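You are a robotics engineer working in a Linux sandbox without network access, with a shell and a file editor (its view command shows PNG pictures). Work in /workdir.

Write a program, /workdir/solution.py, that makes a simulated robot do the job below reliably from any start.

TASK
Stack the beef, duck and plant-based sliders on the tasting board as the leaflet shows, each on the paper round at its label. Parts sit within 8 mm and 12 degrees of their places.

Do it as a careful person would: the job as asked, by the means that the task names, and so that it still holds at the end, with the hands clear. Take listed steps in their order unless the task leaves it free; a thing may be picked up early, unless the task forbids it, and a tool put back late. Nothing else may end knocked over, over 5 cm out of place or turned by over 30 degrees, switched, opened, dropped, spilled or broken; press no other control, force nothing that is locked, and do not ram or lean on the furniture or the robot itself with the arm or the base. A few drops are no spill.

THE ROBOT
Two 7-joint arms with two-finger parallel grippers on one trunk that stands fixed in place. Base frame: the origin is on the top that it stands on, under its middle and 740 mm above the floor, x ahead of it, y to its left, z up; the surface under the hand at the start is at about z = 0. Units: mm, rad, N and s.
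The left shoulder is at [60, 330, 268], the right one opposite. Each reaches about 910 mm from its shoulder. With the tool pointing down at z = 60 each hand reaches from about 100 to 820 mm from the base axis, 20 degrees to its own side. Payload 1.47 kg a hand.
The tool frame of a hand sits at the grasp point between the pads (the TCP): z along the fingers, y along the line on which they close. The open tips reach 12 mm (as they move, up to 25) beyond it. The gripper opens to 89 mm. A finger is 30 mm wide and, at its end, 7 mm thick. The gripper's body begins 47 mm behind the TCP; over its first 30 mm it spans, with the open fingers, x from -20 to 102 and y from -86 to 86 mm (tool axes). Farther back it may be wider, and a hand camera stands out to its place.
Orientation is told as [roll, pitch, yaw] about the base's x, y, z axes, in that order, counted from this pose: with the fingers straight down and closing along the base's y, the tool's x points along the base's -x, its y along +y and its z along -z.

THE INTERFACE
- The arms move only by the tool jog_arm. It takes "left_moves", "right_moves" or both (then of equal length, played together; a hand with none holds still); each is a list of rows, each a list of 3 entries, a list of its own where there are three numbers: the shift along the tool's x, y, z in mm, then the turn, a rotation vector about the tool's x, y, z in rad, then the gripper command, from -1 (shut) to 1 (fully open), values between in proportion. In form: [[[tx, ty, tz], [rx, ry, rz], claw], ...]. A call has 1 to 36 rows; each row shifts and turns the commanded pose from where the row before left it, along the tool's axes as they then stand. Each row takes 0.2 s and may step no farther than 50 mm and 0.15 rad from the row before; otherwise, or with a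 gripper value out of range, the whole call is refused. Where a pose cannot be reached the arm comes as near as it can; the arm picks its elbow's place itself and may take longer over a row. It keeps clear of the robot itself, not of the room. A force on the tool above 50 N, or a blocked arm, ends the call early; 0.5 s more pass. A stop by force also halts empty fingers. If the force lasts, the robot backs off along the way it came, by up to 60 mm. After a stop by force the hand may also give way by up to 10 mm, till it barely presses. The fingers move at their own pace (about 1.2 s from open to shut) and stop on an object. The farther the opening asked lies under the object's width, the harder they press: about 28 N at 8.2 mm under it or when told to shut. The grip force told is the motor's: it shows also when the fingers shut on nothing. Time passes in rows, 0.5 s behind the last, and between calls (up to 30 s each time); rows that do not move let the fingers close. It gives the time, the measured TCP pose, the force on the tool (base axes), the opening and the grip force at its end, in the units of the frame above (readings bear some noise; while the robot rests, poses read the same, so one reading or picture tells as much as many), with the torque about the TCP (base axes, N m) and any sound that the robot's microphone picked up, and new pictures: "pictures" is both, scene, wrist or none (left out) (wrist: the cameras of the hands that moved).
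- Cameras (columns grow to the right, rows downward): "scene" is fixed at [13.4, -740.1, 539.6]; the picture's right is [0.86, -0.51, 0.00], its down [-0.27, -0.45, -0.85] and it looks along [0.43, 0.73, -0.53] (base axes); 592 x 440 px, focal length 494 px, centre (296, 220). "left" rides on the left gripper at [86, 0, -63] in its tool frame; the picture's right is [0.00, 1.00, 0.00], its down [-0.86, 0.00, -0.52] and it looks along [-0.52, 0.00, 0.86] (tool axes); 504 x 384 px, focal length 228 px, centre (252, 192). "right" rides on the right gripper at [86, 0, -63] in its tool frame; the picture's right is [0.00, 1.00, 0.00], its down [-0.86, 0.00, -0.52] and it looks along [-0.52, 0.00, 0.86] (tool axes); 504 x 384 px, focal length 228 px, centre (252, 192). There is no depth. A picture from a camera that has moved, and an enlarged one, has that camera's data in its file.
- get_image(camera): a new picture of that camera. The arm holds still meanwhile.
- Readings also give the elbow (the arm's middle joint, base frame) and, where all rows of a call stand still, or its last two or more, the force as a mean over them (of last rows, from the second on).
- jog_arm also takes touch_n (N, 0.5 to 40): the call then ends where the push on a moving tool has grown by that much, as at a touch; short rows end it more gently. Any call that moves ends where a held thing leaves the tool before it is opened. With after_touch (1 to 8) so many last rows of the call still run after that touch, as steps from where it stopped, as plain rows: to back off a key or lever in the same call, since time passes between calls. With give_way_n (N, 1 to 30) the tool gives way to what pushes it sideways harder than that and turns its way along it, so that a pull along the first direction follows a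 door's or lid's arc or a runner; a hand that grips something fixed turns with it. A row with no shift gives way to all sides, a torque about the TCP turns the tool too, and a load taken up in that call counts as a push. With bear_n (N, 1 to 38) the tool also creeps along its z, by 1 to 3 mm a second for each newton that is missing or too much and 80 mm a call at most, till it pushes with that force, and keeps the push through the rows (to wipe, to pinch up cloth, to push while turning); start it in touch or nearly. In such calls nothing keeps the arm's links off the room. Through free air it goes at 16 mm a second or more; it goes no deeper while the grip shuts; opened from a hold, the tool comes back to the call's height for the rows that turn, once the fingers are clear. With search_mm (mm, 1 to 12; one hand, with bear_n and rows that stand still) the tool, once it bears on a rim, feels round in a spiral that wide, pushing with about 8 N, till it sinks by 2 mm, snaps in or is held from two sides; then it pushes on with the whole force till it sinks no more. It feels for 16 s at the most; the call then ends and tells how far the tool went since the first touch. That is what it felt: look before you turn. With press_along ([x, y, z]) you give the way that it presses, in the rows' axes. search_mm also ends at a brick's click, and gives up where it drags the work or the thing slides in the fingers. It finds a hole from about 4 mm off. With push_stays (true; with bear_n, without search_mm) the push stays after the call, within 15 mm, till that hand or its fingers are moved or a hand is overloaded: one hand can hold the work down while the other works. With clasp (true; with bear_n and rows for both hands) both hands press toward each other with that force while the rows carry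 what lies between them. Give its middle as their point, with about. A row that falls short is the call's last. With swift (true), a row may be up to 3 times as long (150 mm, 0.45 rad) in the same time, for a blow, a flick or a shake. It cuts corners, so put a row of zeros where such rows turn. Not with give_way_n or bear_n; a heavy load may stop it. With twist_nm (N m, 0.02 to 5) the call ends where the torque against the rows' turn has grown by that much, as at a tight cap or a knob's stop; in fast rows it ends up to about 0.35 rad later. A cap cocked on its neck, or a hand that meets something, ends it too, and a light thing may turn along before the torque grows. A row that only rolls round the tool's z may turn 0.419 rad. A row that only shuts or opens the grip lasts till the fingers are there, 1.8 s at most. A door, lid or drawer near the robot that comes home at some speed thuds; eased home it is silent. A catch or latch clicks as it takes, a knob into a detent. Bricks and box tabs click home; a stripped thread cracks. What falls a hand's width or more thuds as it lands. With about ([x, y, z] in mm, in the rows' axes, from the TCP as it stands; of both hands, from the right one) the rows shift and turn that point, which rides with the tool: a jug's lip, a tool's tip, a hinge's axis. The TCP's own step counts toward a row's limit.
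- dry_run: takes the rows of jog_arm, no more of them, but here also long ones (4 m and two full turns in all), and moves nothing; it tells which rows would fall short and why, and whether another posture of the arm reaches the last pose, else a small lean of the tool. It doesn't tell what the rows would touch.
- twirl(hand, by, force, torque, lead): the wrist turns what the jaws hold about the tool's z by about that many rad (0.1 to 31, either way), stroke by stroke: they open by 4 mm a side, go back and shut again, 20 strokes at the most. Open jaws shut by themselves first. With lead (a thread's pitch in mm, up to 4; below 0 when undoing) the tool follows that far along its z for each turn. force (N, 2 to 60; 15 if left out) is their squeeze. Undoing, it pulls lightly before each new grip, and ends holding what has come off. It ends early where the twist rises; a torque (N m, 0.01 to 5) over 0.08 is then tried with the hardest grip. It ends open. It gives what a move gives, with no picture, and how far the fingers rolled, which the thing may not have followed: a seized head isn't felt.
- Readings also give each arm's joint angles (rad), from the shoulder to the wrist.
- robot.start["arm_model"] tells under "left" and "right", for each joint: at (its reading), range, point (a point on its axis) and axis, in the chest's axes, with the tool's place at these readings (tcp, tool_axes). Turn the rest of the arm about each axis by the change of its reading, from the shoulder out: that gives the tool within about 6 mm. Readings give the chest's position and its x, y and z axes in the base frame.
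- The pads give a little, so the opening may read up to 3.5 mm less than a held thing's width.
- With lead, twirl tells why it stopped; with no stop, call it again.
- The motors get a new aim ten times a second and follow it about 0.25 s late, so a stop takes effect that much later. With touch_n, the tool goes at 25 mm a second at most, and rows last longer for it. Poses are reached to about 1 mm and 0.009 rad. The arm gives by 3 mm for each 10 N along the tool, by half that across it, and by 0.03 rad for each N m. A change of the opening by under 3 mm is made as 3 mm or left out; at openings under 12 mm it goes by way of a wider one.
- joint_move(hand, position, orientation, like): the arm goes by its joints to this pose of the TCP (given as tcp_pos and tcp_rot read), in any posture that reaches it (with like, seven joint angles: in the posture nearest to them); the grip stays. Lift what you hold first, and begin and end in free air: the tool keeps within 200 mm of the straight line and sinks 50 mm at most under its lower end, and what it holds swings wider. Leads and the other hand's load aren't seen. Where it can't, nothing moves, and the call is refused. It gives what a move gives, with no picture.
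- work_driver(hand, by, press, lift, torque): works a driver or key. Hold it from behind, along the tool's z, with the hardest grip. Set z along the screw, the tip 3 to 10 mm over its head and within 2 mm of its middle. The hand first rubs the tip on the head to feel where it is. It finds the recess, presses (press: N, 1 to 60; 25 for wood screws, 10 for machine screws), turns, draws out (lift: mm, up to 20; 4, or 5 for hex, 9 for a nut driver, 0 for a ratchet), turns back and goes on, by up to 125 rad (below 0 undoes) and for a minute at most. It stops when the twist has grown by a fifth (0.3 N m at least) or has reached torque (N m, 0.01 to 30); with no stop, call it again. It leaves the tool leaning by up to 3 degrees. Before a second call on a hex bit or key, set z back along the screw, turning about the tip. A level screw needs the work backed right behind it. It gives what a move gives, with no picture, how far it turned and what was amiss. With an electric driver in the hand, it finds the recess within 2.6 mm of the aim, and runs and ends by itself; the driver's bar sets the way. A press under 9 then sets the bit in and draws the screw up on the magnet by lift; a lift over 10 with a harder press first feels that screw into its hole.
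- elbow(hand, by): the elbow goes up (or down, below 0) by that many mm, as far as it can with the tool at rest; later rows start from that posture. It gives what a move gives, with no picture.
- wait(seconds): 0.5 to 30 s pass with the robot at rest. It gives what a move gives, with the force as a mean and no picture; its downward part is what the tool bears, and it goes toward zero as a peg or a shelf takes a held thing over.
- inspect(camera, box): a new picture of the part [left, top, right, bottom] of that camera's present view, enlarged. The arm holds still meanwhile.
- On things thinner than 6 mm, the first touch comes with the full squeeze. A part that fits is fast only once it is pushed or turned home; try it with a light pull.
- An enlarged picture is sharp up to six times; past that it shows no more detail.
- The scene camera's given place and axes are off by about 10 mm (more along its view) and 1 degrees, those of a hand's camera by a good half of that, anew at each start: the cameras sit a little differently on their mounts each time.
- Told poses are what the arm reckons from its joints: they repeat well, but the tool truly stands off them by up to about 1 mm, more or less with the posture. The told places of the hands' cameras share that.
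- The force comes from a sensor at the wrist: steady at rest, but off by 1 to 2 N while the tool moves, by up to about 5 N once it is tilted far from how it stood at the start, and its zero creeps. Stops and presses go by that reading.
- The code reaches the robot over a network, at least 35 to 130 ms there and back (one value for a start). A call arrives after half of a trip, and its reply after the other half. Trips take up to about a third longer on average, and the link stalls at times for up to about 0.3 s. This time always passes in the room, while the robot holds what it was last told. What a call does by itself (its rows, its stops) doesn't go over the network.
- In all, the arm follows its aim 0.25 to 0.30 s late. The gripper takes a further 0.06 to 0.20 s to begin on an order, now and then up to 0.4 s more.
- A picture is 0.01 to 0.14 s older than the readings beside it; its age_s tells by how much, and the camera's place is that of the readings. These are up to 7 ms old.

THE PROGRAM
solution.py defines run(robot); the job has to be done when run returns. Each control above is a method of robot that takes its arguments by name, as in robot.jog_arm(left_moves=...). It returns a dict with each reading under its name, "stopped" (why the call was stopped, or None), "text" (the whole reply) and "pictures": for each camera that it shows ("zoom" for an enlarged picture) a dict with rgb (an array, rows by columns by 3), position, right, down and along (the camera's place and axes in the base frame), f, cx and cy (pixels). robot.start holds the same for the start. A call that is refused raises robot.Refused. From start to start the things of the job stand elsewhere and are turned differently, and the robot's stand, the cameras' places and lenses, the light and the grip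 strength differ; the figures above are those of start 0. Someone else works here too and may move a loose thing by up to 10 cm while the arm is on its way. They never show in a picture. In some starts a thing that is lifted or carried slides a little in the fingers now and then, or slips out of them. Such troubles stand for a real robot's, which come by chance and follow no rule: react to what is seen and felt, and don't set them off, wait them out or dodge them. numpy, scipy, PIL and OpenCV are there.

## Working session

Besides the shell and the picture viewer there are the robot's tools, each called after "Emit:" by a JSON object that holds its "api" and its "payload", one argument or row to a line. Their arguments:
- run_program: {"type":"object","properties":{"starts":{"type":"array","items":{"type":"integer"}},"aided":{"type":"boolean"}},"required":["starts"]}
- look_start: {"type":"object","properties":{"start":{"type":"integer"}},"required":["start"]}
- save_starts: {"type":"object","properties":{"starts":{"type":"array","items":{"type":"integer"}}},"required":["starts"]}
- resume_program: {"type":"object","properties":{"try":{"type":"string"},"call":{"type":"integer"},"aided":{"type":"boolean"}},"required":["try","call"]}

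Start 0 reads:
clock: 0.0
left_tcp_pos: [452.2, 96.6, 273.1]
left_tcp_rot: [0.0, 0.0, -0.003]
left_contact_force: [0.0, 0.0, 0.0]
left_torque: [0.0, 0.0, 0.0]
left_grip_width: 88.8
left_finger_force: 0.1
left_joint angles: [0.482, -0.07, 0.052, 1.99, 0.003, 1.222, -2.611]
left_elbow: [86.9, 312.9, 564.1]
right_tcp_pos: [358.1, -157.5, 318.6]
right_tcp_rot: [0.0, 0.0, 0.0]
right_contact_force: [0.0, 0.0, 0.0]
right_torque: [0.0, 0.0, 0.0]
right_grip_width: 88.8
right_finger_force: 0.0
right_joint angles: [1.068, -0.513, -0.422, 2.213, -0.206, 1.405, -2.412]
right_elbow: [30.0, -429.9, 547.0]
chest position: [-0.1, 0.0, 268.0]
chest axes: [[1.0, -0.0004, 0.0], [0.0004, 1.0, 0.0], [0.0, 0.0, 1.0]]
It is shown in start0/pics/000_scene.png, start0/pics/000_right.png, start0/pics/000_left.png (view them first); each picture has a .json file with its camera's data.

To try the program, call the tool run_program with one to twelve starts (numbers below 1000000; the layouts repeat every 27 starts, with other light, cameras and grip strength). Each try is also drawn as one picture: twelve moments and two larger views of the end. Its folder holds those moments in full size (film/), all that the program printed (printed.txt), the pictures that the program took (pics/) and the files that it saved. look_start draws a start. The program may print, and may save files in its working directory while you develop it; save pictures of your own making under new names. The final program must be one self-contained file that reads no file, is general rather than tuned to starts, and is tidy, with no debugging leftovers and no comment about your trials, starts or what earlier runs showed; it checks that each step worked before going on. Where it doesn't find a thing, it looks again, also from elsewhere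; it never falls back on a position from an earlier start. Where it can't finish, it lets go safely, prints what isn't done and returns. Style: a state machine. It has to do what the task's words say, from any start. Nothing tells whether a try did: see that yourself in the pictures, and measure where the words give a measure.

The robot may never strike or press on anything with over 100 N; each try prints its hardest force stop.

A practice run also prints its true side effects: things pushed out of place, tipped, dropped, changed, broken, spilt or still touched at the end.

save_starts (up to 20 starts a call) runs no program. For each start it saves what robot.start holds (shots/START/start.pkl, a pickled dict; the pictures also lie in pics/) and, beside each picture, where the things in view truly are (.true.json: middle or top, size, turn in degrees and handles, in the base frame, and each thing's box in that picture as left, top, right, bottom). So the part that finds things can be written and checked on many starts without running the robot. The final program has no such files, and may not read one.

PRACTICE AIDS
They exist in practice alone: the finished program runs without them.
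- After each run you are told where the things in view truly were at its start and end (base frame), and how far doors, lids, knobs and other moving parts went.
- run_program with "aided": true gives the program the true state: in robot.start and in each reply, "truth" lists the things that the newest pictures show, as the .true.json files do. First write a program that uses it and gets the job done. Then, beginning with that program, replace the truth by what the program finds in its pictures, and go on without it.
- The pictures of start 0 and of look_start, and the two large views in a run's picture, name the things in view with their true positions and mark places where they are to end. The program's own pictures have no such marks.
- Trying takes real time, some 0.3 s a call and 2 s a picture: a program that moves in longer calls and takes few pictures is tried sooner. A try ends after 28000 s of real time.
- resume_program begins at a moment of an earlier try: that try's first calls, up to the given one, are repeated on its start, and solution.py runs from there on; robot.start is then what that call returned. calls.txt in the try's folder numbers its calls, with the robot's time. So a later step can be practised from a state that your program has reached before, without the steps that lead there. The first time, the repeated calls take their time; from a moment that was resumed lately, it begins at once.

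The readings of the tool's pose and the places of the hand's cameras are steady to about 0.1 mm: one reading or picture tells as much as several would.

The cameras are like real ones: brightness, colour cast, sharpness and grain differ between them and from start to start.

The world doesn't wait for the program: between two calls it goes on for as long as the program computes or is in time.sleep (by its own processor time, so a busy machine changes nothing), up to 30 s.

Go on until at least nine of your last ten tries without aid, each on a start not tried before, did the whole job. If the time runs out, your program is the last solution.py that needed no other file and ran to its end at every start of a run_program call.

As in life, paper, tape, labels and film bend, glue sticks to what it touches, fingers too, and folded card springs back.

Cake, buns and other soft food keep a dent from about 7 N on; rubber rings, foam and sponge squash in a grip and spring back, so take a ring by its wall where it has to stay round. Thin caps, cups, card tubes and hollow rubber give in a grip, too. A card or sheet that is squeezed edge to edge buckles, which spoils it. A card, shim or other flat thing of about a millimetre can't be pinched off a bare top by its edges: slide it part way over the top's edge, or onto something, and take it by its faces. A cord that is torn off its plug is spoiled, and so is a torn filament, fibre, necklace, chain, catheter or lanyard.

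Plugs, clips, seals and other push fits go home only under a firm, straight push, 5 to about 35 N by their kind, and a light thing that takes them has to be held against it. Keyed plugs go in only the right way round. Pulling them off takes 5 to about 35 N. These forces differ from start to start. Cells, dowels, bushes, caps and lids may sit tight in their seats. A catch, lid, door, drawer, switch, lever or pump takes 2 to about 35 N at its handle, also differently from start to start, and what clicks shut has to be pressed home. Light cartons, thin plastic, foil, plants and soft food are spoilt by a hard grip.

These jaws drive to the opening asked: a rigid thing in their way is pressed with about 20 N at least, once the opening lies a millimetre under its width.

```bash
cd /workdir; ls -laR . | head -50; cat start0/pics/*.json; nproc; free -g; python3 -V; pip list 2>/dev/null | head -50
```

```text
.:
total 16
drwxr-xr-x  4 agent agent 4096 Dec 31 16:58 .
drwxr-xr-x 22 root  root  4096 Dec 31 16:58 ..
drwxr-xr-x  2 agent agent 4096 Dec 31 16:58 pics
drwxr-xr-x  3 agent agent 4096 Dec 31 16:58 start0

./pics:
total 8
drwxr-xr-x 2 agent agent 4096 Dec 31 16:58 .
drwxr-xr-x 4 agent agent 4096 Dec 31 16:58 ..

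./start0:
total 12
drwxr-xr-x 3 agent agent 4096 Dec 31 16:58 .
drwxr-xr-x 4 agent agent 4096 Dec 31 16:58 ..
drwxr-xr-x 2 agent agent 4096 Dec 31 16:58 pics

./start0/pics:
total 912
drwxr-xr-x 2 agent agent   4096 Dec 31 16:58 .
drwxr-xr-x 3 agent agent   4096 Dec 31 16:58 ..
-rw-r--r-- 1 agent agent    193 Jan  1  1970 000_left.json
-rw-r--r-- 1 agent agent 282203 Jan  1  1970 000_left.png
-rw-r--r-- 1 agent agent    194 Jan  1  1970 000_right.json
-rw-r--r-- 1 agent agent 248926 Jan  1  1970 000_right.png
-rw-r--r-- 1 agent agent    193 Jan  1  1970 000_scene.json
-rw-r--r-- 1 agent agent 380579 Jan  1  1970 000_scene.png
{"position": [366.1, 96.8, 336.7], "right": [0.0033, 1.0, -0.0006], "down": [0.8559, -0.0025, 0.5171], "along": [0.5171, -0.0022, -0.8559], "f": 228.2, "cx": 252.0, "cy": 192.0, "age_s": 0.096}{"position": [272.1, -157.9, 382.3], "right": [-0.0003, 1.0, -0.0001], "down": [0.8557, 0.0004, 0.5174], "along": [0.5174, 0.0001, -0.8557], "f": 228.2, "cx": 252.0, "cy": 192.0, "age_s": 0.119}{"position": [13.4, -740.1, 539.6], "right": [0.8627, -0.5058, 0.0], "down": [-0.2665, -0.4545, -0.85], "along": [0.4299, 0.7332, -0.5268], "f": 494.3, "cx": 296.0, "cy": 220.0, "age_s": 0.111}2
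               total        used        free      shared  buff/cache   available
Mem:               3           0           3           0           0           3
Swap:              0           0           0
Python 3.13.15
```

View /workdir/start0/pics/000_scene.png

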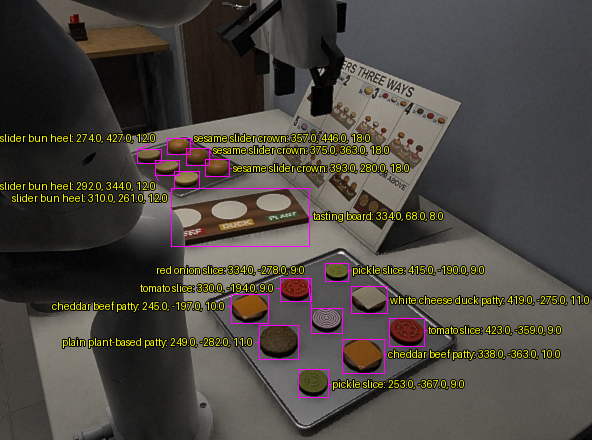

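View /workdir/start0/pics/000_left.png

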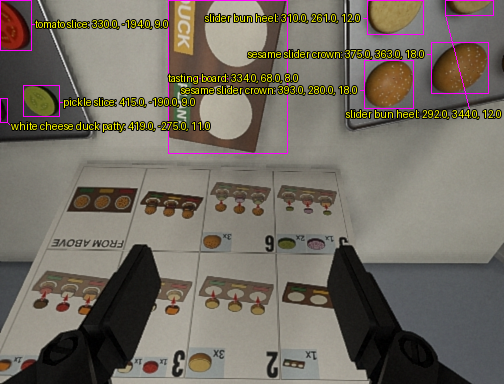

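View /workdir/start0/pics/000_right.png

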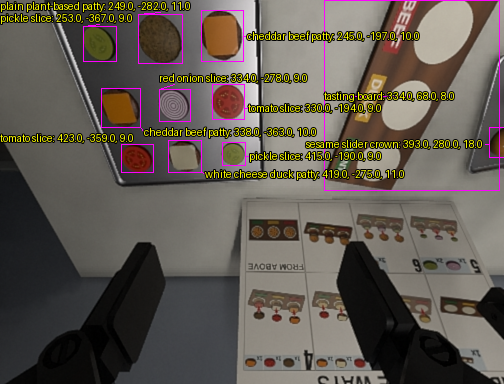

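Emit:
{"api": "save_starts", "payload": {
  "starts": [0,1,2,3,4,5,6,7,8,9,10,11,12,13,14,15,16,17,18,19]
}}

```text
shots/0: start.pkl, pics/000_scene.true.json, pics/000_right.true.json, pics/000_left.true.json
shots/1: start.pkl, pics/000_scene.true.json, pics/000_right.true.json, pics/000_left.true.json
shots/2: start.pkl, pics/000_scene.true.json, pics/000_right.true.json, pics/000_left.true.json
shots/3: start.pkl, pics/000_scene.true.json, pics/000_right.true.json, pics/000_left.true.json
shots/4: start.pkl, pics/000_scene.true.json, pics/000_right.true.json, pics/000_left.true.json
shots/5: start.pkl, pics/000_scene.true.json, pics/000_right.true.json, pics/000_left.true.json
shots/6: start.pkl, pics/000_scene.true.json, pics/000_right.true.json, pics/000_left.true.json
shots/7: start.pkl, pics/000_scene.true.json, pics/000_right.true.json, pics/000_left.true.json
shots/8: start.pkl, pics/000_scene.true.json, pics/000_right.true.json, pics/000_left.true.json
shots/9: start.pkl, pics/000_scene.true.json, pics/000_right.true.json, pics/000_left.true.json
shots/10: start.pkl, pics/000_scene.true.json, pics/000_right.true.json, pics/000_left.true.json
shots/11: start.pkl, pics/000_scene.true.json, pics/000_right.true.json, pics/000_left.true.json
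shots/12: start.pkl, pics/000_scene.true.json, pics/000_right.true.json, pics/000_left.true.json
shots/13: start.pkl, pics/000_scene.true.json, pics/000_right.true.json, pics/000_left.true.json
shots/14: start.pkl, pics/000_scene.true.json, pics/000_right.true.json, pics/000_left.true.json
shots/15: start.pkl, pics/000_scene.true.json, pics/000_right.true.json, pics/000_left.true.json
shots/16: start.pkl, pics/000_scene.true.json, pics/000_right.true.json, pics/000_left.true.json
shots/17: start.pkl, pics/000_scene.true.json, pics/000_right.true.json, pics/000_left.true.json
shots/18: start.pkl, pics/000_scene.true.json, pics/000_right.true.json, pics/000_left.true.json
shots/19: start.pkl, pics/000_scene.true.json, pics/000_right.true.json, pics/000_left.true.json
```

Emit:
{"api": "look_start", "payload": {
  "start": 1
}}

```text
clock: 0.0
left_tcp_pos: [390.6, 33.4, 321.5]
left_tcp_rot: [-0.002, 0.0, 0.0]
left_contact_force: [0.0, 0.0, 0.0]
left_torque: [0.0, 0.0, 0.0]
left_grip_width: 88.9
left_finger_force: 0.0
left_joint angles: [0.646, -0.122, 0.079, 1.908, 0.01, 1.354, -2.419]
left_elbow: [70.1, 317.0, 565.2]
right_tcp_pos: [350.1, -302.9, 331.3]
right_tcp_rot: [0.0, 0.0, -0.002]
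right_contact_force: [0.0, 0.0, 0.0]
right_torque: [0.0, 0.0, 0.0]
right_grip_width: 88.9
right_finger_force: 0.1
right_joint angles: [1.225, -0.953, -0.672, 2.265, -0.536, 1.689, -2.417]
right_elbow: [18.0, -543.1, 470.9]
chest position: [-0.1, -0.1, 268.0]
chest axes: [[1.0, -0.0004, 0.0], [0.0004, 1.0, 0.0], [0.0, 0.0, 1.0]]
pictures: runs/002_start1/pics/000_scene.png, runs/002_start1/pics/000_right.png, runs/002_start1/pics/000_left.png
```

```bash
cd /workdir; ls shots/0 shots/0/pics; cat shots/0/pics/000_scene.true.json; echo; cat shots/0/pics/000_left.true.json; echo; python3 -c "
import pickle
d=pickle.load(open('shots/0/start.pkl','rb'))
for k,v in d.items():
    if k!='pictures': print(k,':',v)
print({k:{a:(b.shape if a=='rgb' else b) for a,b in v.items()} for k,v in d['pictures'].items()})
import cv2,scipy,numpy,PIL
print(cv2.__version__,scipy.__version__,numpy.__version__,PIL.__version__)
"; python3 -c "import sklearn" ; python3 -c "import torch"; python3 -c "import matplotlib"; fc-list | head
```

```text
shots/0:
pics
start.pkl

shots/0/pics:
000_left.json
000_left.png
000_left.true.json
000_right.json
000_right.png
000_right.true.json
000_scene.json
000_scene.png
000_scene.true.json
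{"time_s": 0.0, "things": [{"name": "tasting board", "centre": [334.0, 68.0, 8.0], "size": [290.0, 130.0, 16.0], "yaw": -11.0, "tilt": 0, "foot_top_z": [0.0, 16.0], "box": [171, 188, 309, 246]}, {"name": "slider bun heel", "centre": [274.0, 427.0, 12.0], "size": [56.0, 56.0, 16.0], "yaw": -77.0, "tilt": 0, "foot_top_z": [4.0, 20.0], "box": [137, 149, 161, 163]}, {"name": "cheddar beef patty", "centre": [245.0, -197.0, 10.0], "size": [56.0, 56.0, 11.0], "yaw": -87.0, "tilt": 0, "foot_top_z": [4.0, 15.0], "box": [231, 294, 268, 323]}, {"name": "cheddar beef patty", "centre": [338.0, -363.0, 10.0], "size": [56.0, 56.0, 11.0], "yaw": -87.0, "tilt": 0, "foot_top_z": [4.0, 15.0], "box": [342, 339, 384, 373]}, {"name": "pickle slice", "centre": [253.0, -367.0, 9.0], "size": [40.0, 40.0, 9.0], "yaw": -87.0, "tilt": 0, "foot_top_z": [4.0, 13.0], "box": [298, 369, 328, 397]}, {"name": "sesame slider crown", "centre": [357.0, 446.0, 18.0], "size": [56.0, 53.0, 28.0], "yaw": -77.0, "tilt": 0, "foot_top_z": [4.0, 32.0], "box": [167, 138, 190, 154]}, {"name": "slider bun heel", "centre": [292.0, 344.0, 12.0], "size": [56.0, 56.0, 16.0], "yaw": -77.0, "tilt": 0, "foot_top_z": [4.0, 20.0], "box": [155, 160, 179, 175]}, {"name": "white cheese duck patty", "centre": [419.0, -275.0, 11.0], "size": [54.0, 54.0, 13.0], "yaw": -87.0, "tilt": 0, "foot_top_z": [4.0, 17.0], "box": [351, 286, 387, 313]}, {"name": "tomato slice", "centre": [330.0, -194.0, 9.0], "size": [50.0, 50.0, 10.0], "yaw": -87.0, "tilt": 0, "foot_top_z": [4.0, 14.0], "box": [280, 278, 311, 301]}, {"name": "red onion slice", "centre": [334.0, -278.0, 9.0], "size": [46.0, 46.0, 9.0], "yaw": -87.0, "tilt": 0, "foot_top_z": [4.0, 13.0], "box": [311, 308, 342, 333]}, {"name": "sesame slider crown", "centre": [375.0, 363.0, 18.0],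 "size": [56.0, 53.0, 28.0], "yaw": -77.0, "tilt": 0, "foot_top_z": [4.0, 32.0], "box": [186, 148, 209, 165]}, {"name": "slider bun heel", "centre": [310.0, 261.0, 12.0], "size": [56.0, 56.0, 16.0], "yaw": -77.0, "tilt": 0, "foot_top_z": [4.0, 20.0], "box": [174, 171, 199, 188]}, {"name": "tomato slice", "centre": [423.0, -359.0, 9.0], "size": [50.0, 50.0, 10.0], "yaw": -87.0, "tilt": 0, "foot_top_z": [4.0, 14.0], "box": [389, 318, 424, 346]}, {"name": "plain plant-based patty", "centre": [249.0, -282.0, 11.0], "size": [55.0, 55.0, 14.0], "yaw": -87.0, "tilt": 0, "foot_top_z": [4.0, 18.0], "box": [259, 325, 298, 359]}, {"name": "pickle slice", "centre": [415.0, -190.0, 9.0], "size": [40.0, 40.0, 9.0], "yaw": -87.0, "tilt": 0, "foot_top_z": [4.0, 13.0], "box": [325, 263, 348, 281]}, {"name": "sesame slider crown", "centre": [393.0, 280.0, 18.0], "size": [56.0, 53.0, 28.0], "yaw": -77.0, "tilt": 0, "foot_top_z": [4.0, 32.0], "box": [205, 159, 229, 176]}]}
{"time_s": 0.0, "things": [{"name": "tasting board", "centre": [334.0, 68.0, 8.0], "size": [290.0, 130.0, 16.0], "yaw": -11.0, "tilt": 0, "foot_top_z": [0.0, 16.0], "box": [168, 0, 287, 153]}, {"name": "slider bun heel", "centre": [274.0, 427.0, 12.0], "size": [56.0, 56.0, 16.0], "yaw": -77.0, "tilt": 0, "foot_top_z": [4.0, 20.0]}, {"name": "cheddar beef patty", "centre": [245.0, -197.0, 10.0], "size": [56.0, 56.0, 11.0], "yaw": -87.0, "tilt": 0, "foot_top_z": [4.0, 15.0]}, {"name": "cheddar beef patty", "centre": [338.0, -363.0, 10.0], "size": [56.0, 56.0, 11.0], "yaw": -87.0, "tilt": 0, "foot_top_z": [4.0, 15.0]}, {"name": "pickle slice", "centre": [253.0, -367.0, 9.0], "size": [40.0, 40.0, 9.0], "yaw": -87.0, "tilt": 0, "foot_top_z": [4.0, 13.0]}, {"name": "sesame slider crown", "centre": [357.0, 446.0, 18.0], "size":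 [56.0, 53.0, 28.0], "yaw": -77.0, "tilt": 0, "foot_top_z": [4.0, 32.0]}, {"name": "slider bun heel", "centre": [292.0, 344.0, 12.0], "size": [56.0, 56.0, 16.0], "yaw": -77.0, "tilt": 0, "foot_top_z": [4.0, 20.0], "box": [445, 0, 493, 15]}, {"name": "white cheese duck patty", "centre": [419.0, -275.0, 11.0], "size": [54.0, 54.0, 13.0], "yaw": -87.0, "tilt": 0, "foot_top_z": [4.0, 17.0], "box": [0, 98, 7, 122]}, {"name": "tomato slice", "centre": [330.0, -194.0, 9.0], "size": [50.0, 50.0, 10.0], "yaw": -87.0, "tilt": 0, "foot_top_z": [4.0, 14.0], "box": [0, 0, 31, 50]}, {"name": "red onion slice", "centre": [334.0, -278.0, 9.0], "size": [46.0, 46.0, 9.0], "yaw": -87.0, "tilt": 0, "foot_top_z": [4.0, 13.0]}, {"name": "sesame slider crown", "centre": [375.0, 363.0, 18.0], "size": [56.0, 53.0, 28.0], "yaw": -77.0, "tilt": 0, "foot_top_z": [4.0, 32.0], "box": [431, 42, 488, 93]}, {"name": "slider bun heel", "centre": [310.0, 261.0, 12.0], "size": [56.0, 56.0, 16.0], "yaw": -77.0, "tilt": 0, "foot_top_z": [4.0, 20.0], "box": [367, 0, 423, 34]}, {"name": "tomato slice", "centre": [423.0, -359.0, 9.0], "size": [50.0, 50.0, 10.0], "yaw": -87.0, "tilt": 0, "foot_top_z": [4.0, 14.0]}, {"name": "plain plant-based patty", "centre": [249.0, -282.0, 11.0], "size": [55.0, 55.0, 14.0], "yaw": -87.0, "tilt": 0, "foot_top_z": [4.0, 18.0]}, {"name": "pickle slice", "centre": [415.0, -190.0, 9.0], "size": [40.0, 40.0, 9.0], "yaw": -87.0, "tilt": 0, "foot_top_z": [4.0, 13.0], "box": [23, 85, 59, 116]}, {"name": "sesame slider crown", "centre": [393.0, 280.0, 18.0], "size": [56.0, 53.0, 28.0], "yaw": -77.0, "tilt": 0, "foot_top_z": [4.0, 32.0], "box": [364, 60, 413, 108]}]}
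stopped : None
text : clock: 0.0
left_tcp_pos: [452.2, 96.6, 273.1]
left_tcp_rot: [0.0, 0.0, -0.003]
left_contact_force: [0.0, 0.0, 0.0]
left_torque: [0.0, 0.0, 0.0]
left_grip_width: 88.8
left_finger_force: 0.1
left_joint angles: [0.482, -0.07, 0.052, 1.99, 0.003, 1.222, -2.611]
left_elbow: [86.9, 312.9, 564.1]
right_tcp_pos: [358.1, -157.5, 318.6]
right_tcp_rot: [0.0, 0.0, 0.0]
right_contact_force: [0.0, 0.0, 0.0]
right_torque: [0.0, 0.0, 0.0]
right_grip_width: 88.8
right_finger_force: 0.0
right_joint angles: [1.068, -0.513, -0.422, 2.213, -0.206, 1.405, -2.412]
right_elbow: [30.0, -429.9, 547.0]
chest position: [-0.1, 0.0, 268.0]
chest axes: [[1.0, -0.0004, 0.0], [0.0004, 1.0, 0.0], [0.0, 0.0, 1.0]]
clock : 0.0
left_tcp_pos : [452.2, 96.6, 273.1]
left_tcp_rot : [0.0, 0.0, -0.003]
left_contact_force : [0.0, 0.0, 0.0]
left_torque : [0.0, 0.0, 0.0]
left_grip_width : 88.8
left_finger_force : 0.1
left_joint angles : [0.482, -0.07, 0.052, 1.99, 0.003, 1.222, -2.611]
left_elbow : [86.9, 312.9, 564.1]
right_tcp_pos : [358.1, -157.5, 318.6]
right_tcp_rot : [0.0, 0.0, 0.0]
right_contact_force : [0.0, 0.0, 0.0]
right_torque : [0.0, 0.0, 0.0]
right_grip_width : 88.8
right_finger_force : 0.0
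right_joint angles : [1.068, -0.513, -0.422, 2.213, -0.206, 1.405, -2.412]
right_elbow : [30.0, -429.9, 547.0]
chest position : [-0.1, 0.0, 268.0]
chest axes : [[1.0, -0.0004, 0.0], [0.0004, 1.0, 0.0], [0.0, 0.0, 1.0]]
arm_model : {'left': {'at': [0.48171, -0.06999, 0.05323, 1.98933, 0.00401, 1.22156, -2.61154], 'range': [[-3.05433, 3.05433], [-2.02458, 2.05949], [-3.05433, 3.05433], [-0.05236, 3.15905], [-3.05433, 3.05433], [-1.65806, 3.10669], [-3.05433, 3.05433]], 'point': [[60.0, 330.0, 0.0], [60.0, 330.0, 0.0], [41.8, 339.5, 292.3], [86.9, 312.8, 296.0], [386.7, 135.4, 251.8], [386.7, 135.4, 251.8], [452.2, 96.7, 154.9]], 'axis': [[0.0, 0.0, -1.0], [0.4633, 0.8862, 0.0], [0.062, -0.0324, -0.9976], [0.5097, 0.8604, 0.0037], [-0.8093, 0.4779, 0.3416], [0.5085, 0.8611, -0.0001], [-0.0004, 0.0004, 1.0]], 'slides': [False, False, False, False, False, False, False], 'tcp': [452.3, 96.6, 5.1], 'tool_axes': [[-1.0, 0.0034, -0.0004], [0.0034, 1.0, -0.0004], [0.0004, -0.0004, -1.0]]}, 'right': {'at': [1.06884, -0.51225, -0.42254, 2.21343, -0.20595, 1.40534, -2.41205], 'range': [[-3.05433, 3.05433], [-2.02458, 2.05949], [-3.05433, 3.05433], [-0.05236, 3.15905], [-3.05433, 3.05433], [-1.65806, 3.10669], [-3.05433, 3.05433]], 'point': [[60.0, -330.0, 0.0], [60.0, -330.0, 0.0], [-9.1, -455.9, 255.4], [29.9, -429.7, 278.9], [301.5, -208.0, 297.4], [301.5, -208.0, 297.4], [358.3, -157.3, 200.4]], 'axis': [[0.0, 0.0, 1.0], [-0.8767, 0.4811, 0.0], [-0.2358, -0.4297, 0.8716], [-0.6275, 0.7522, 0.201], [0.7353, 0.6574, -0.1645], [-0.6666, 0.7454, -0.0006], [0.0006, -0.0004, -1.0]], 'slides': [False, False, False, False, False, False, False], 'tcp': [358.3, -157.4, 50.6], 'tool_axes': [[-1.0, -0.0002, -0.0006], [-0.0002, 1.0, -0.0004], [0.0006, -0.0004, -1.0]]}}
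{'scene': {'position': array([  13.4, -740.1,  539.6]), 'right': array([ 0.8627, -0.5058,  0.    ]), 'down': array([-0.2665, -0.4545, -0.85  ]), 'along': array([ 0.4299,  0.7332, -0.5268]), 'f': 494.3, 'cx': 296.0, 'cy': 220.0, 'age_s': 0.111, 'rgb': (440, 592, 3)}, 'right': {'position': array([ 272.1, -157.9,  382.3]), 'right': array([-3.e-04,  1.e+00, -1.e-04]), 'down': array([8.557e-01, 4.000e-04, 5.174e-01]), 'along': array([ 5.174e-01,  1.000e-04, -8.557e-01]), 'f': 228.2, 'cx': 252.0, 'cy': 192.0, 'age_s': 0.119, 'rgb': (384, 504, 3)}, 'left': {'position': array([366.1,  96.8, 336.7]), 'right': array([ 3.3e-03,  1.0e+00, -6.0e-04]), 'down': array([ 0.8559, -0.0025,  0.5171]), 'along': array([ 0.5171, -0.0022, -0.8559]), 'f': 228.2, 'cx': 252.0, 'cy': 192.0, 'age_s': 0.096, 'rgb': (384, 504, 3)}}
4.12.0 1.16.1 2.3.5 12.3.0Traceback (most recent call last):
  File "<string>", line 1, in <module>
    import sklearn
ModuleNotFoundError: No module named 'sklearn'
Traceback (most recent call last):
  File "<string>", line 1, in <module>
    import torch
ModuleNotFoundError: No module named 'torch'
Traceback (most recent call last):
  File "<string>", line 1, in <module>
    import matplotlib
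ModuleNotFoundError: No module named 'matplotlib'
bash: fc-list: command not found
```

View /workdir/runs/002_start1/pics/000_scene.png

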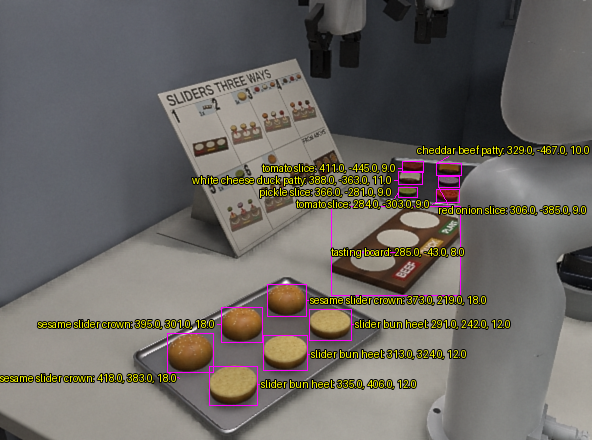

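Emit:
{"api": "save_starts", "payload": {
  "starts": [20,21,22,23,24,25,26,27,28,29,30,31,32,33,34,35,36,37,38,39]
}}

```text
shots/20: start.pkl, pics/000_scene.true.json, pics/000_right.true.json, pics/000_left.true.json
shots/21: start.pkl, pics/000_scene.true.json, pics/000_right.true.json, pics/000_left.true.json
shots/22: start.pkl, pics/000_scene.true.json, pics/000_right.true.json, pics/000_left.true.json
shots/23: start.pkl, pics/000_scene.true.json, pics/000_right.true.json, pics/000_left.true.json
shots/24: start.pkl, pics/000_scene.true.json, pics/000_right.true.json, pics/000_left.true.json
shots/25: start.pkl, pics/000_scene.true.json, pics/000_right.true.json, pics/000_left.true.json
shots/26: start.pkl, pics/000_scene.true.json, pics/000_right.true.json, pics/000_left.true.json
shots/27: start.pkl, pics/000_scene.true.json, pics/000_right.true.json, pics/000_left.true.json
shots/28: start.pkl, pics/000_scene.true.json, pics/000_right.true.json, pics/000_left.true.json
shots/29: start.pkl, pics/000_scene.true.json, pics/000_right.true.json, pics/000_left.true.json
shots/30: start.pkl, pics/000_scene.true.json, pics/000_right.true.json, pics/000_left.true.json
shots/31: start.pkl, pics/000_scene.true.json, pics/000_right.true.json, pics/000_left.true.json
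shots/32: start.pkl, pics/000_scene.true.json, pics/000_right.true.json, pics/000_left.true.json
shots/33: start.pkl, pics/000_scene.true.json, pics/000_right.true.json, pics/000_left.true.json
shots/34: start.pkl, pics/000_scene.true.json, pics/000_right.true.json, pics/000_left.true.json
shots/35: start.pkl, pics/000_scene.true.json, pics/000_right.true.json, pics/000_left.true.json
shots/36: start.pkl, pics/000_scene.true.json, pics/000_right.true.json, pics/000_left.true.json
shots/37: start.pkl, pics/000_scene.true.json, pics/000_right.true.json, pics/000_left.true.json
shots/38: start.pkl, pics/000_scene.true.json, pics/000_right.true.json, pics/000_left.true.json
shots/39: start.pkl, pics/000_scene.true.json, pics/000_right.true.json, pics/000_left.true.json
```

```bash
cd /workdir; mkdir -p dev view; cat > dev/mont.py <<'E'
import pickle,sys,cv2,numpy as np
def mont(ids,cam,out,cols=3):
    ims=[]
    for i in ids:
        d=pickle.load(open(f'shots/{i}/start.pkl','rb'))
        im=d['pictures'][cam]['rgb'][:,:,::-1].copy()
        cv2.putText(im,str(i),(5,20),0,0.7,(0,255,255),2)
        ims.append(im)
    while len(ims)%cols: ims.append(ims[0]*0)
    cv2.imwrite(out,np.vstack([np.hstack(ims[i:i+cols]) for i in range(0,len(ims),cols)]))
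mont(range(0,9),'scene','view/s0.png')
mont(range(9,18),'scene','view/s1.png')
mont(range(18,27),'scene','view/s2.png')
mont(range(0,12),'left','view/l0.png',4)
mont(range(0,12),'right','view/r0.png',4)
E
python3 dev/mont.py; python3 - <<'E'
import json,pickle,collections
for i in range(40):
    t=json.load(open(f'/workdir/shots/{i}/pics/000_scene.true.json'))['things']
    seen={}
    for c in ['scene','left','right']:
        for x in json.load(open(f'/workdir/shots/{i}/pics/000_{c}.true.json'))['things']:
            seen[(x['name'],tuple(x['centre']))]=x
    d=pickle.load(open(f'/workdir/shots/{i}/start.pkl','rb'))
    t=list(seen.values())
    b=[x for x in t if 'board' in x['name']][0]
    print(i,b['centre'],b['yaw'],b['size'],dict(collections.Counter(x['name'].replace(' slice','').replace(' patty','').replace('slider ','') for x in t if x is not b)))
E
```

```text
0 [334.0, 68.0, 8.0] -11.0 [290.0, 130.0, 16.0] {'bun heel': 3, 'cheddar beef': 2, 'pickle': 2, 'sesame crown': 3, 'white cheese duck': 1, 'tomato': 2, 'red onion': 1, 'plain plant-based': 1}
1 [285.0, -43.0, 8.0] -95.0 [290.0, 130.0, 16.0] {'bun heel': 3, 'cheddar beef': 2, 'pickle': 2, 'sesame crown': 3, 'white cheese duck': 1, 'tomato': 2, 'red onion': 1, 'plain plant-based': 1}
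2 [243.0, -64.0, 8.0] 6.0 [290.0, 130.0, 16.0] {'bun heel': 3, 'cheddar beef': 2, 'pickle': 2, 'sesame crown': 3, 'white cheese duck': 1, 'tomato': 2, 'red onion': 1, 'plain plant-based': 1}
3 [331.0, 1.0, 8.0] -56.0 [290.0, 130.0, 16.0] {'bun heel': 3, 'cheddar beef': 2, 'pickle': 2, 'sesame crown': 3, 'white cheese duck': 1, 'tomato': 2, 'red onion': 1, 'plain plant-based': 1}
4 [265.0, -167.0, 8.0] -161.0 [290.0, 130.0, 16.0] {'bun heel': 3, 'cheddar beef': 2, 'pickle': 2, 'sesame crown': 3, 'white cheese duck': 1, 'tomato': 2, 'red onion': 1, 'plain plant-based': 1}
5 [308.0, 238.0, 8.0] -8.0 [290.0, 130.0, 16.0] {'bun heel': 3, 'cheddar beef': 2, 'pickle': 2, 'sesame crown': 3, 'white cheese duck': 1, 'tomato': 2, 'red onion': 1, 'plain plant-based': 1}
6 [245.0, 55.0, 8.0] -37.0 [290.0, 130.0, 16.0] {'bun heel': 3, 'cheddar beef': 2, 'pickle': 2, 'sesame crown': 3, 'white cheese duck': 1, 'tomato': 2, 'red onion': 1, 'plain plant-based': 1}
7 [275.0, -22.0, 8.0] 28.0 [290.0, 130.0, 16.0] {'bun heel': 3, 'cheddar beef': 2, 'pickle': 2, 'sesame crown': 3, 'white cheese duck': 1, 'tomato': 2, 'red onion': 1, 'plain plant-based': 1}
8 [296.0, 203.0, 8.0] -93.0 [290.0, 130.0, 16.0] {'bun heel': 3, 'cheddar beef': 2, 'pickle': 2, 'sesame crown': 3, 'white cheese duck': 1, 'tomato': 2, 'red onion': 1, 'plain plant-based': 1}
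9 [277.0, 45.0, 8.0] -103.0 [290.0, 130.0, 16.0] {'bun heel': 3, 'cheddar beef': 2, 'pickle': 2, 'sesame crown': 3, 'white cheese duck': 1, 'tomato': 2, 'red onion': 1, 'plain plant-based': 1}
10 [320.0, 18.0, 8.0] -91.0 [290.0, 130.0, 16.0] {'bun heel': 3, 'cheddar beef': 2, 'pickle': 2, 'sesame crown': 3, 'white cheese duck': 1, 'tomato': 2, 'red onion': 1, 'plain plant-based': 1}
11 [265.0, 16.0, 8.0] -141.0 [290.0, 130.0, 16.0] {'bun heel': 3, 'cheddar beef': 2, 'pickle': 2, 'sesame crown': 3, 'white cheese duck': 1, 'tomato': 2, 'red onion': 1, 'plain plant-based': 1}
12 [310.0, 219.0, 8.0] -178.0 [290.0, 130.0, 16.0] {'bun heel': 3, 'cheddar beef': 2, 'pickle': 2, 'sesame crown': 3, 'white cheese duck': 1, 'tomato': 2, 'red onion': 1, 'plain plant-based': 1}
13 [293.0, 57.0, 8.0] -102.0 [290.0, 130.0, 16.0] {'bun heel': 3, 'cheddar beef': 2, 'pickle': 2, 'sesame crown': 3, 'white cheese duck': 1, 'tomato': 2, 'red onion': 1, 'plain plant-based': 1}
14 [315.0, 52.0, 8.0] 161.0 [290.0, 130.0, 16.0] {'bun heel': 3, 'cheddar beef': 2, 'pickle': 2, 'sesame crown': 3, 'white cheese duck': 1, 'tomato': 2, 'red onion': 1, 'plain plant-based': 1}
15 [361.0, 55.0, 8.0] -83.0 [290.0, 130.0, 16.0] {'bun heel': 3, 'cheddar beef': 2, 'pickle': 2, 'sesame crown': 3, 'white cheese duck': 1, 'tomato': 2, 'red onion': 1, 'plain plant-based': 1}
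16 [338.0, 47.0, 8.0] -93.0 [290.0, 130.0, 16.0] {'bun heel': 3, 'cheddar beef': 2, 'pickle': 2, 'sesame crown': 3, 'white cheese duck': 1, 'tomato': 2, 'red onion': 1, 'plain plant-based': 1}
17 [267.0, -1.0, 8.0] -144.0 [290.0, 130.0, 16.0] {'bun heel': 3, 'cheddar beef': 2, 'pickle': 2, 'sesame crown': 3, 'white cheese duck': 1, 'tomato': 2, 'red onion': 1, 'plain plant-based': 1}
18 [272.0, 67.0, 8.0] 2.0 [290.0, 130.0, 16.0] {'bun heel': 3, 'cheddar beef': 2, 'sesame crown': 3, 'white cheese duck': 1, 'tomato': 2, 'red onion': 1, 'plain plant-based': 1, 'pickle': 1, 'leaflet': 1}
19 [249.0, 7.0, 8.0] 87.0 [290.0, 130.0, 16.0] {'bun heel': 3, 'cheddar beef': 2, 'pickle': 2, 'sesame crown': 3, 'white cheese duck': 1, 'tomato': 2, 'red onion': 1, 'plain plant-based': 1}
20 [285.0, 11.0, 8.0] 129.0 [290.0, 130.0, 16.0] {'cheddar beef': 2, 'pickle': 2, 'sesame crown': 3, 'bun heel': 2, 'white cheese duck': 1, 'tomato': 2, 'red onion': 1, 'plain plant-based': 1, 'shallow filling pan': 1}
21 [379.0, 216.0, 8.0] -90.0 [290.0, 130.0, 16.0] {'bun heel': 3, 'cheddar beef': 2, 'pickle': 2, 'sesame crown': 3, 'white cheese duck': 1, 'tomato': 2, 'red onion': 1, 'plain plant-based': 1}
22 [319.0, 105.0, 8.0] -19.0 [290.0, 130.0, 16.0] {'bun heel': 3, 'cheddar beef': 2, 'pickle': 2, 'sesame crown': 3, 'white cheese duck': 1, 'tomato': 2, 'red onion': 1, 'plain plant-based': 1}
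23 [271.0, 7.0, 8.0] -130.0 [290.0, 130.0, 16.0] {'bun heel': 3, 'cheddar beef': 2, 'pickle': 2, 'sesame crown': 3, 'white cheese duck': 1, 'tomato': 2, 'red onion': 1, 'plain plant-based': 1}
24 [259.0, -9.0, 8.0] -90.0 [290.0, 130.0, 16.0] {'bun heel': 3, 'cheddar beef': 2, 'pickle': 2, 'sesame crown': 3, 'white cheese duck': 1, 'tomato': 2, 'red onion': 1, 'plain plant-based': 1}
25 [379.0, -1.0, 8.0] 98.0 [290.0, 130.0, 16.0] {'bun heel': 3, 'cheddar beef': 2, 'pickle': 2, 'sesame crown': 3, 'white cheese duck': 1, 'tomato': 2, 'red onion': 1, 'plain plant-based': 1}
26 [323.0, 13.0, 8.0] -92.0 [290.0, 130.0, 16.0] {'bun heel': 3, 'cheddar beef': 2, 'pickle': 2, 'sesame crown': 3, 'white cheese duck': 1, 'tomato': 2, 'red onion': 1, 'plain plant-based': 1}
27 [334.0, 68.0, 8.0] -11.0 [290.0, 130.0, 16.0] {'bun heel': 3, 'cheddar beef': 2, 'pickle': 2, 'sesame crown': 3, 'white cheese duck': 1, 'tomato': 2, 'red onion': 1, 'plain plant-based': 1}
28 [285.0, -43.0, 8.0] -95.0 [290.0, 130.0, 16.0] {'bun heel': 3, 'cheddar beef': 2, 'pickle': 2, 'sesame crown': 3, 'white cheese duck': 1, 'tomato': 2, 'red onion': 1, 'plain plant-based': 1}
29 [243.0, -64.0, 8.0] 6.0 [290.0, 130.0, 16.0] {'bun heel': 3, 'cheddar beef': 2, 'pickle': 2, 'sesame crown': 3, 'white cheese duck': 1, 'tomato': 2, 'red onion': 1, 'plain plant-based': 1}
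30 [331.0, 1.0, 8.0] -56.0 [290.0, 130.0, 16.0] {'bun heel': 3, 'cheddar beef': 2, 'pickle': 2, 'sesame crown': 3, 'white cheese duck': 1, 'tomato': 2, 'red onion': 1, 'plain plant-based': 1}
31 [265.0, -167.0, 8.0] -161.0 [290.0, 130.0, 16.0] {'bun heel': 3, 'cheddar beef': 2, 'pickle': 2, 'sesame crown': 3, 'white cheese duck': 1, 'tomato': 2, 'red onion': 1, 'plain plant-based': 1}
32 [308.0, 238.0, 8.0] -8.0 [290.0, 130.0, 16.0] {'bun heel': 3, 'cheddar beef': 2, 'pickle': 2, 'sesame crown': 3, 'white cheese duck': 1, 'tomato': 2, 'red onion': 1, 'plain plant-based': 1}
33 [245.0, 55.0, 8.0] -37.0 [290.0, 130.0, 16.0] {'bun heel': 3, 'cheddar beef': 2, 'pickle': 2, 'sesame crown': 3, 'white cheese duck': 1, 'tomato': 2, 'red onion': 1, 'plain plant-based': 1}
34 [275.0, -22.0, 8.0] 28.0 [290.0, 130.0, 16.0] {'bun heel': 3, 'cheddar beef': 2, 'pickle': 2, 'sesame crown': 3, 'white cheese duck': 1, 'tomato': 2, 'red onion': 1, 'plain plant-based': 1}
35 [296.0, 203.0, 8.0] -93.0 [290.0, 130.0, 16.0] {'bun heel': 3, 'cheddar beef': 2, 'pickle': 2, 'sesame crown': 3, 'white cheese duck': 1, 'tomato': 2, 'red onion': 1, 'plain plant-based': 1}
36 [277.0, 45.0, 8.0] -103.0 [290.0, 130.0, 16.0] {'bun heel': 3, 'cheddar beef': 2, 'pickle': 2, 'sesame crown': 3, 'white cheese duck': 1, 'tomato': 2, 'red onion': 1, 'plain plant-based': 1}
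37 [320.0, 18.0, 8.0] -91.0 [290.0, 130.0, 16.0] {'bun heel': 3, 'cheddar beef': 2, 'pickle': 2, 'sesame crown': 3, 'white cheese duck': 1, 'tomato': 2, 'red onion': 1, 'plain plant-based': 1}
38 [265.0, 16.0, 8.0] -141.0 [290.0, 130.0, 16.0] {'bun heel': 3, 'cheddar beef': 2, 'pickle': 2, 'sesame crown': 3, 'white cheese duck': 1, 'tomato': 2, 'red onion': 1, 'plain plant-based': 1}
39 [310.0, 219.0, 8.0] -178.0 [290.0, 130.0, 16.0] {'bun heel': 3, 'cheddar beef': 2, 'sesame crown': 3, 'white cheese duck': 1, 'tomato': 2, 'red onion': 1, 'plain plant-based': 1, 'pickle': 1, 'leaflet': 1}
```

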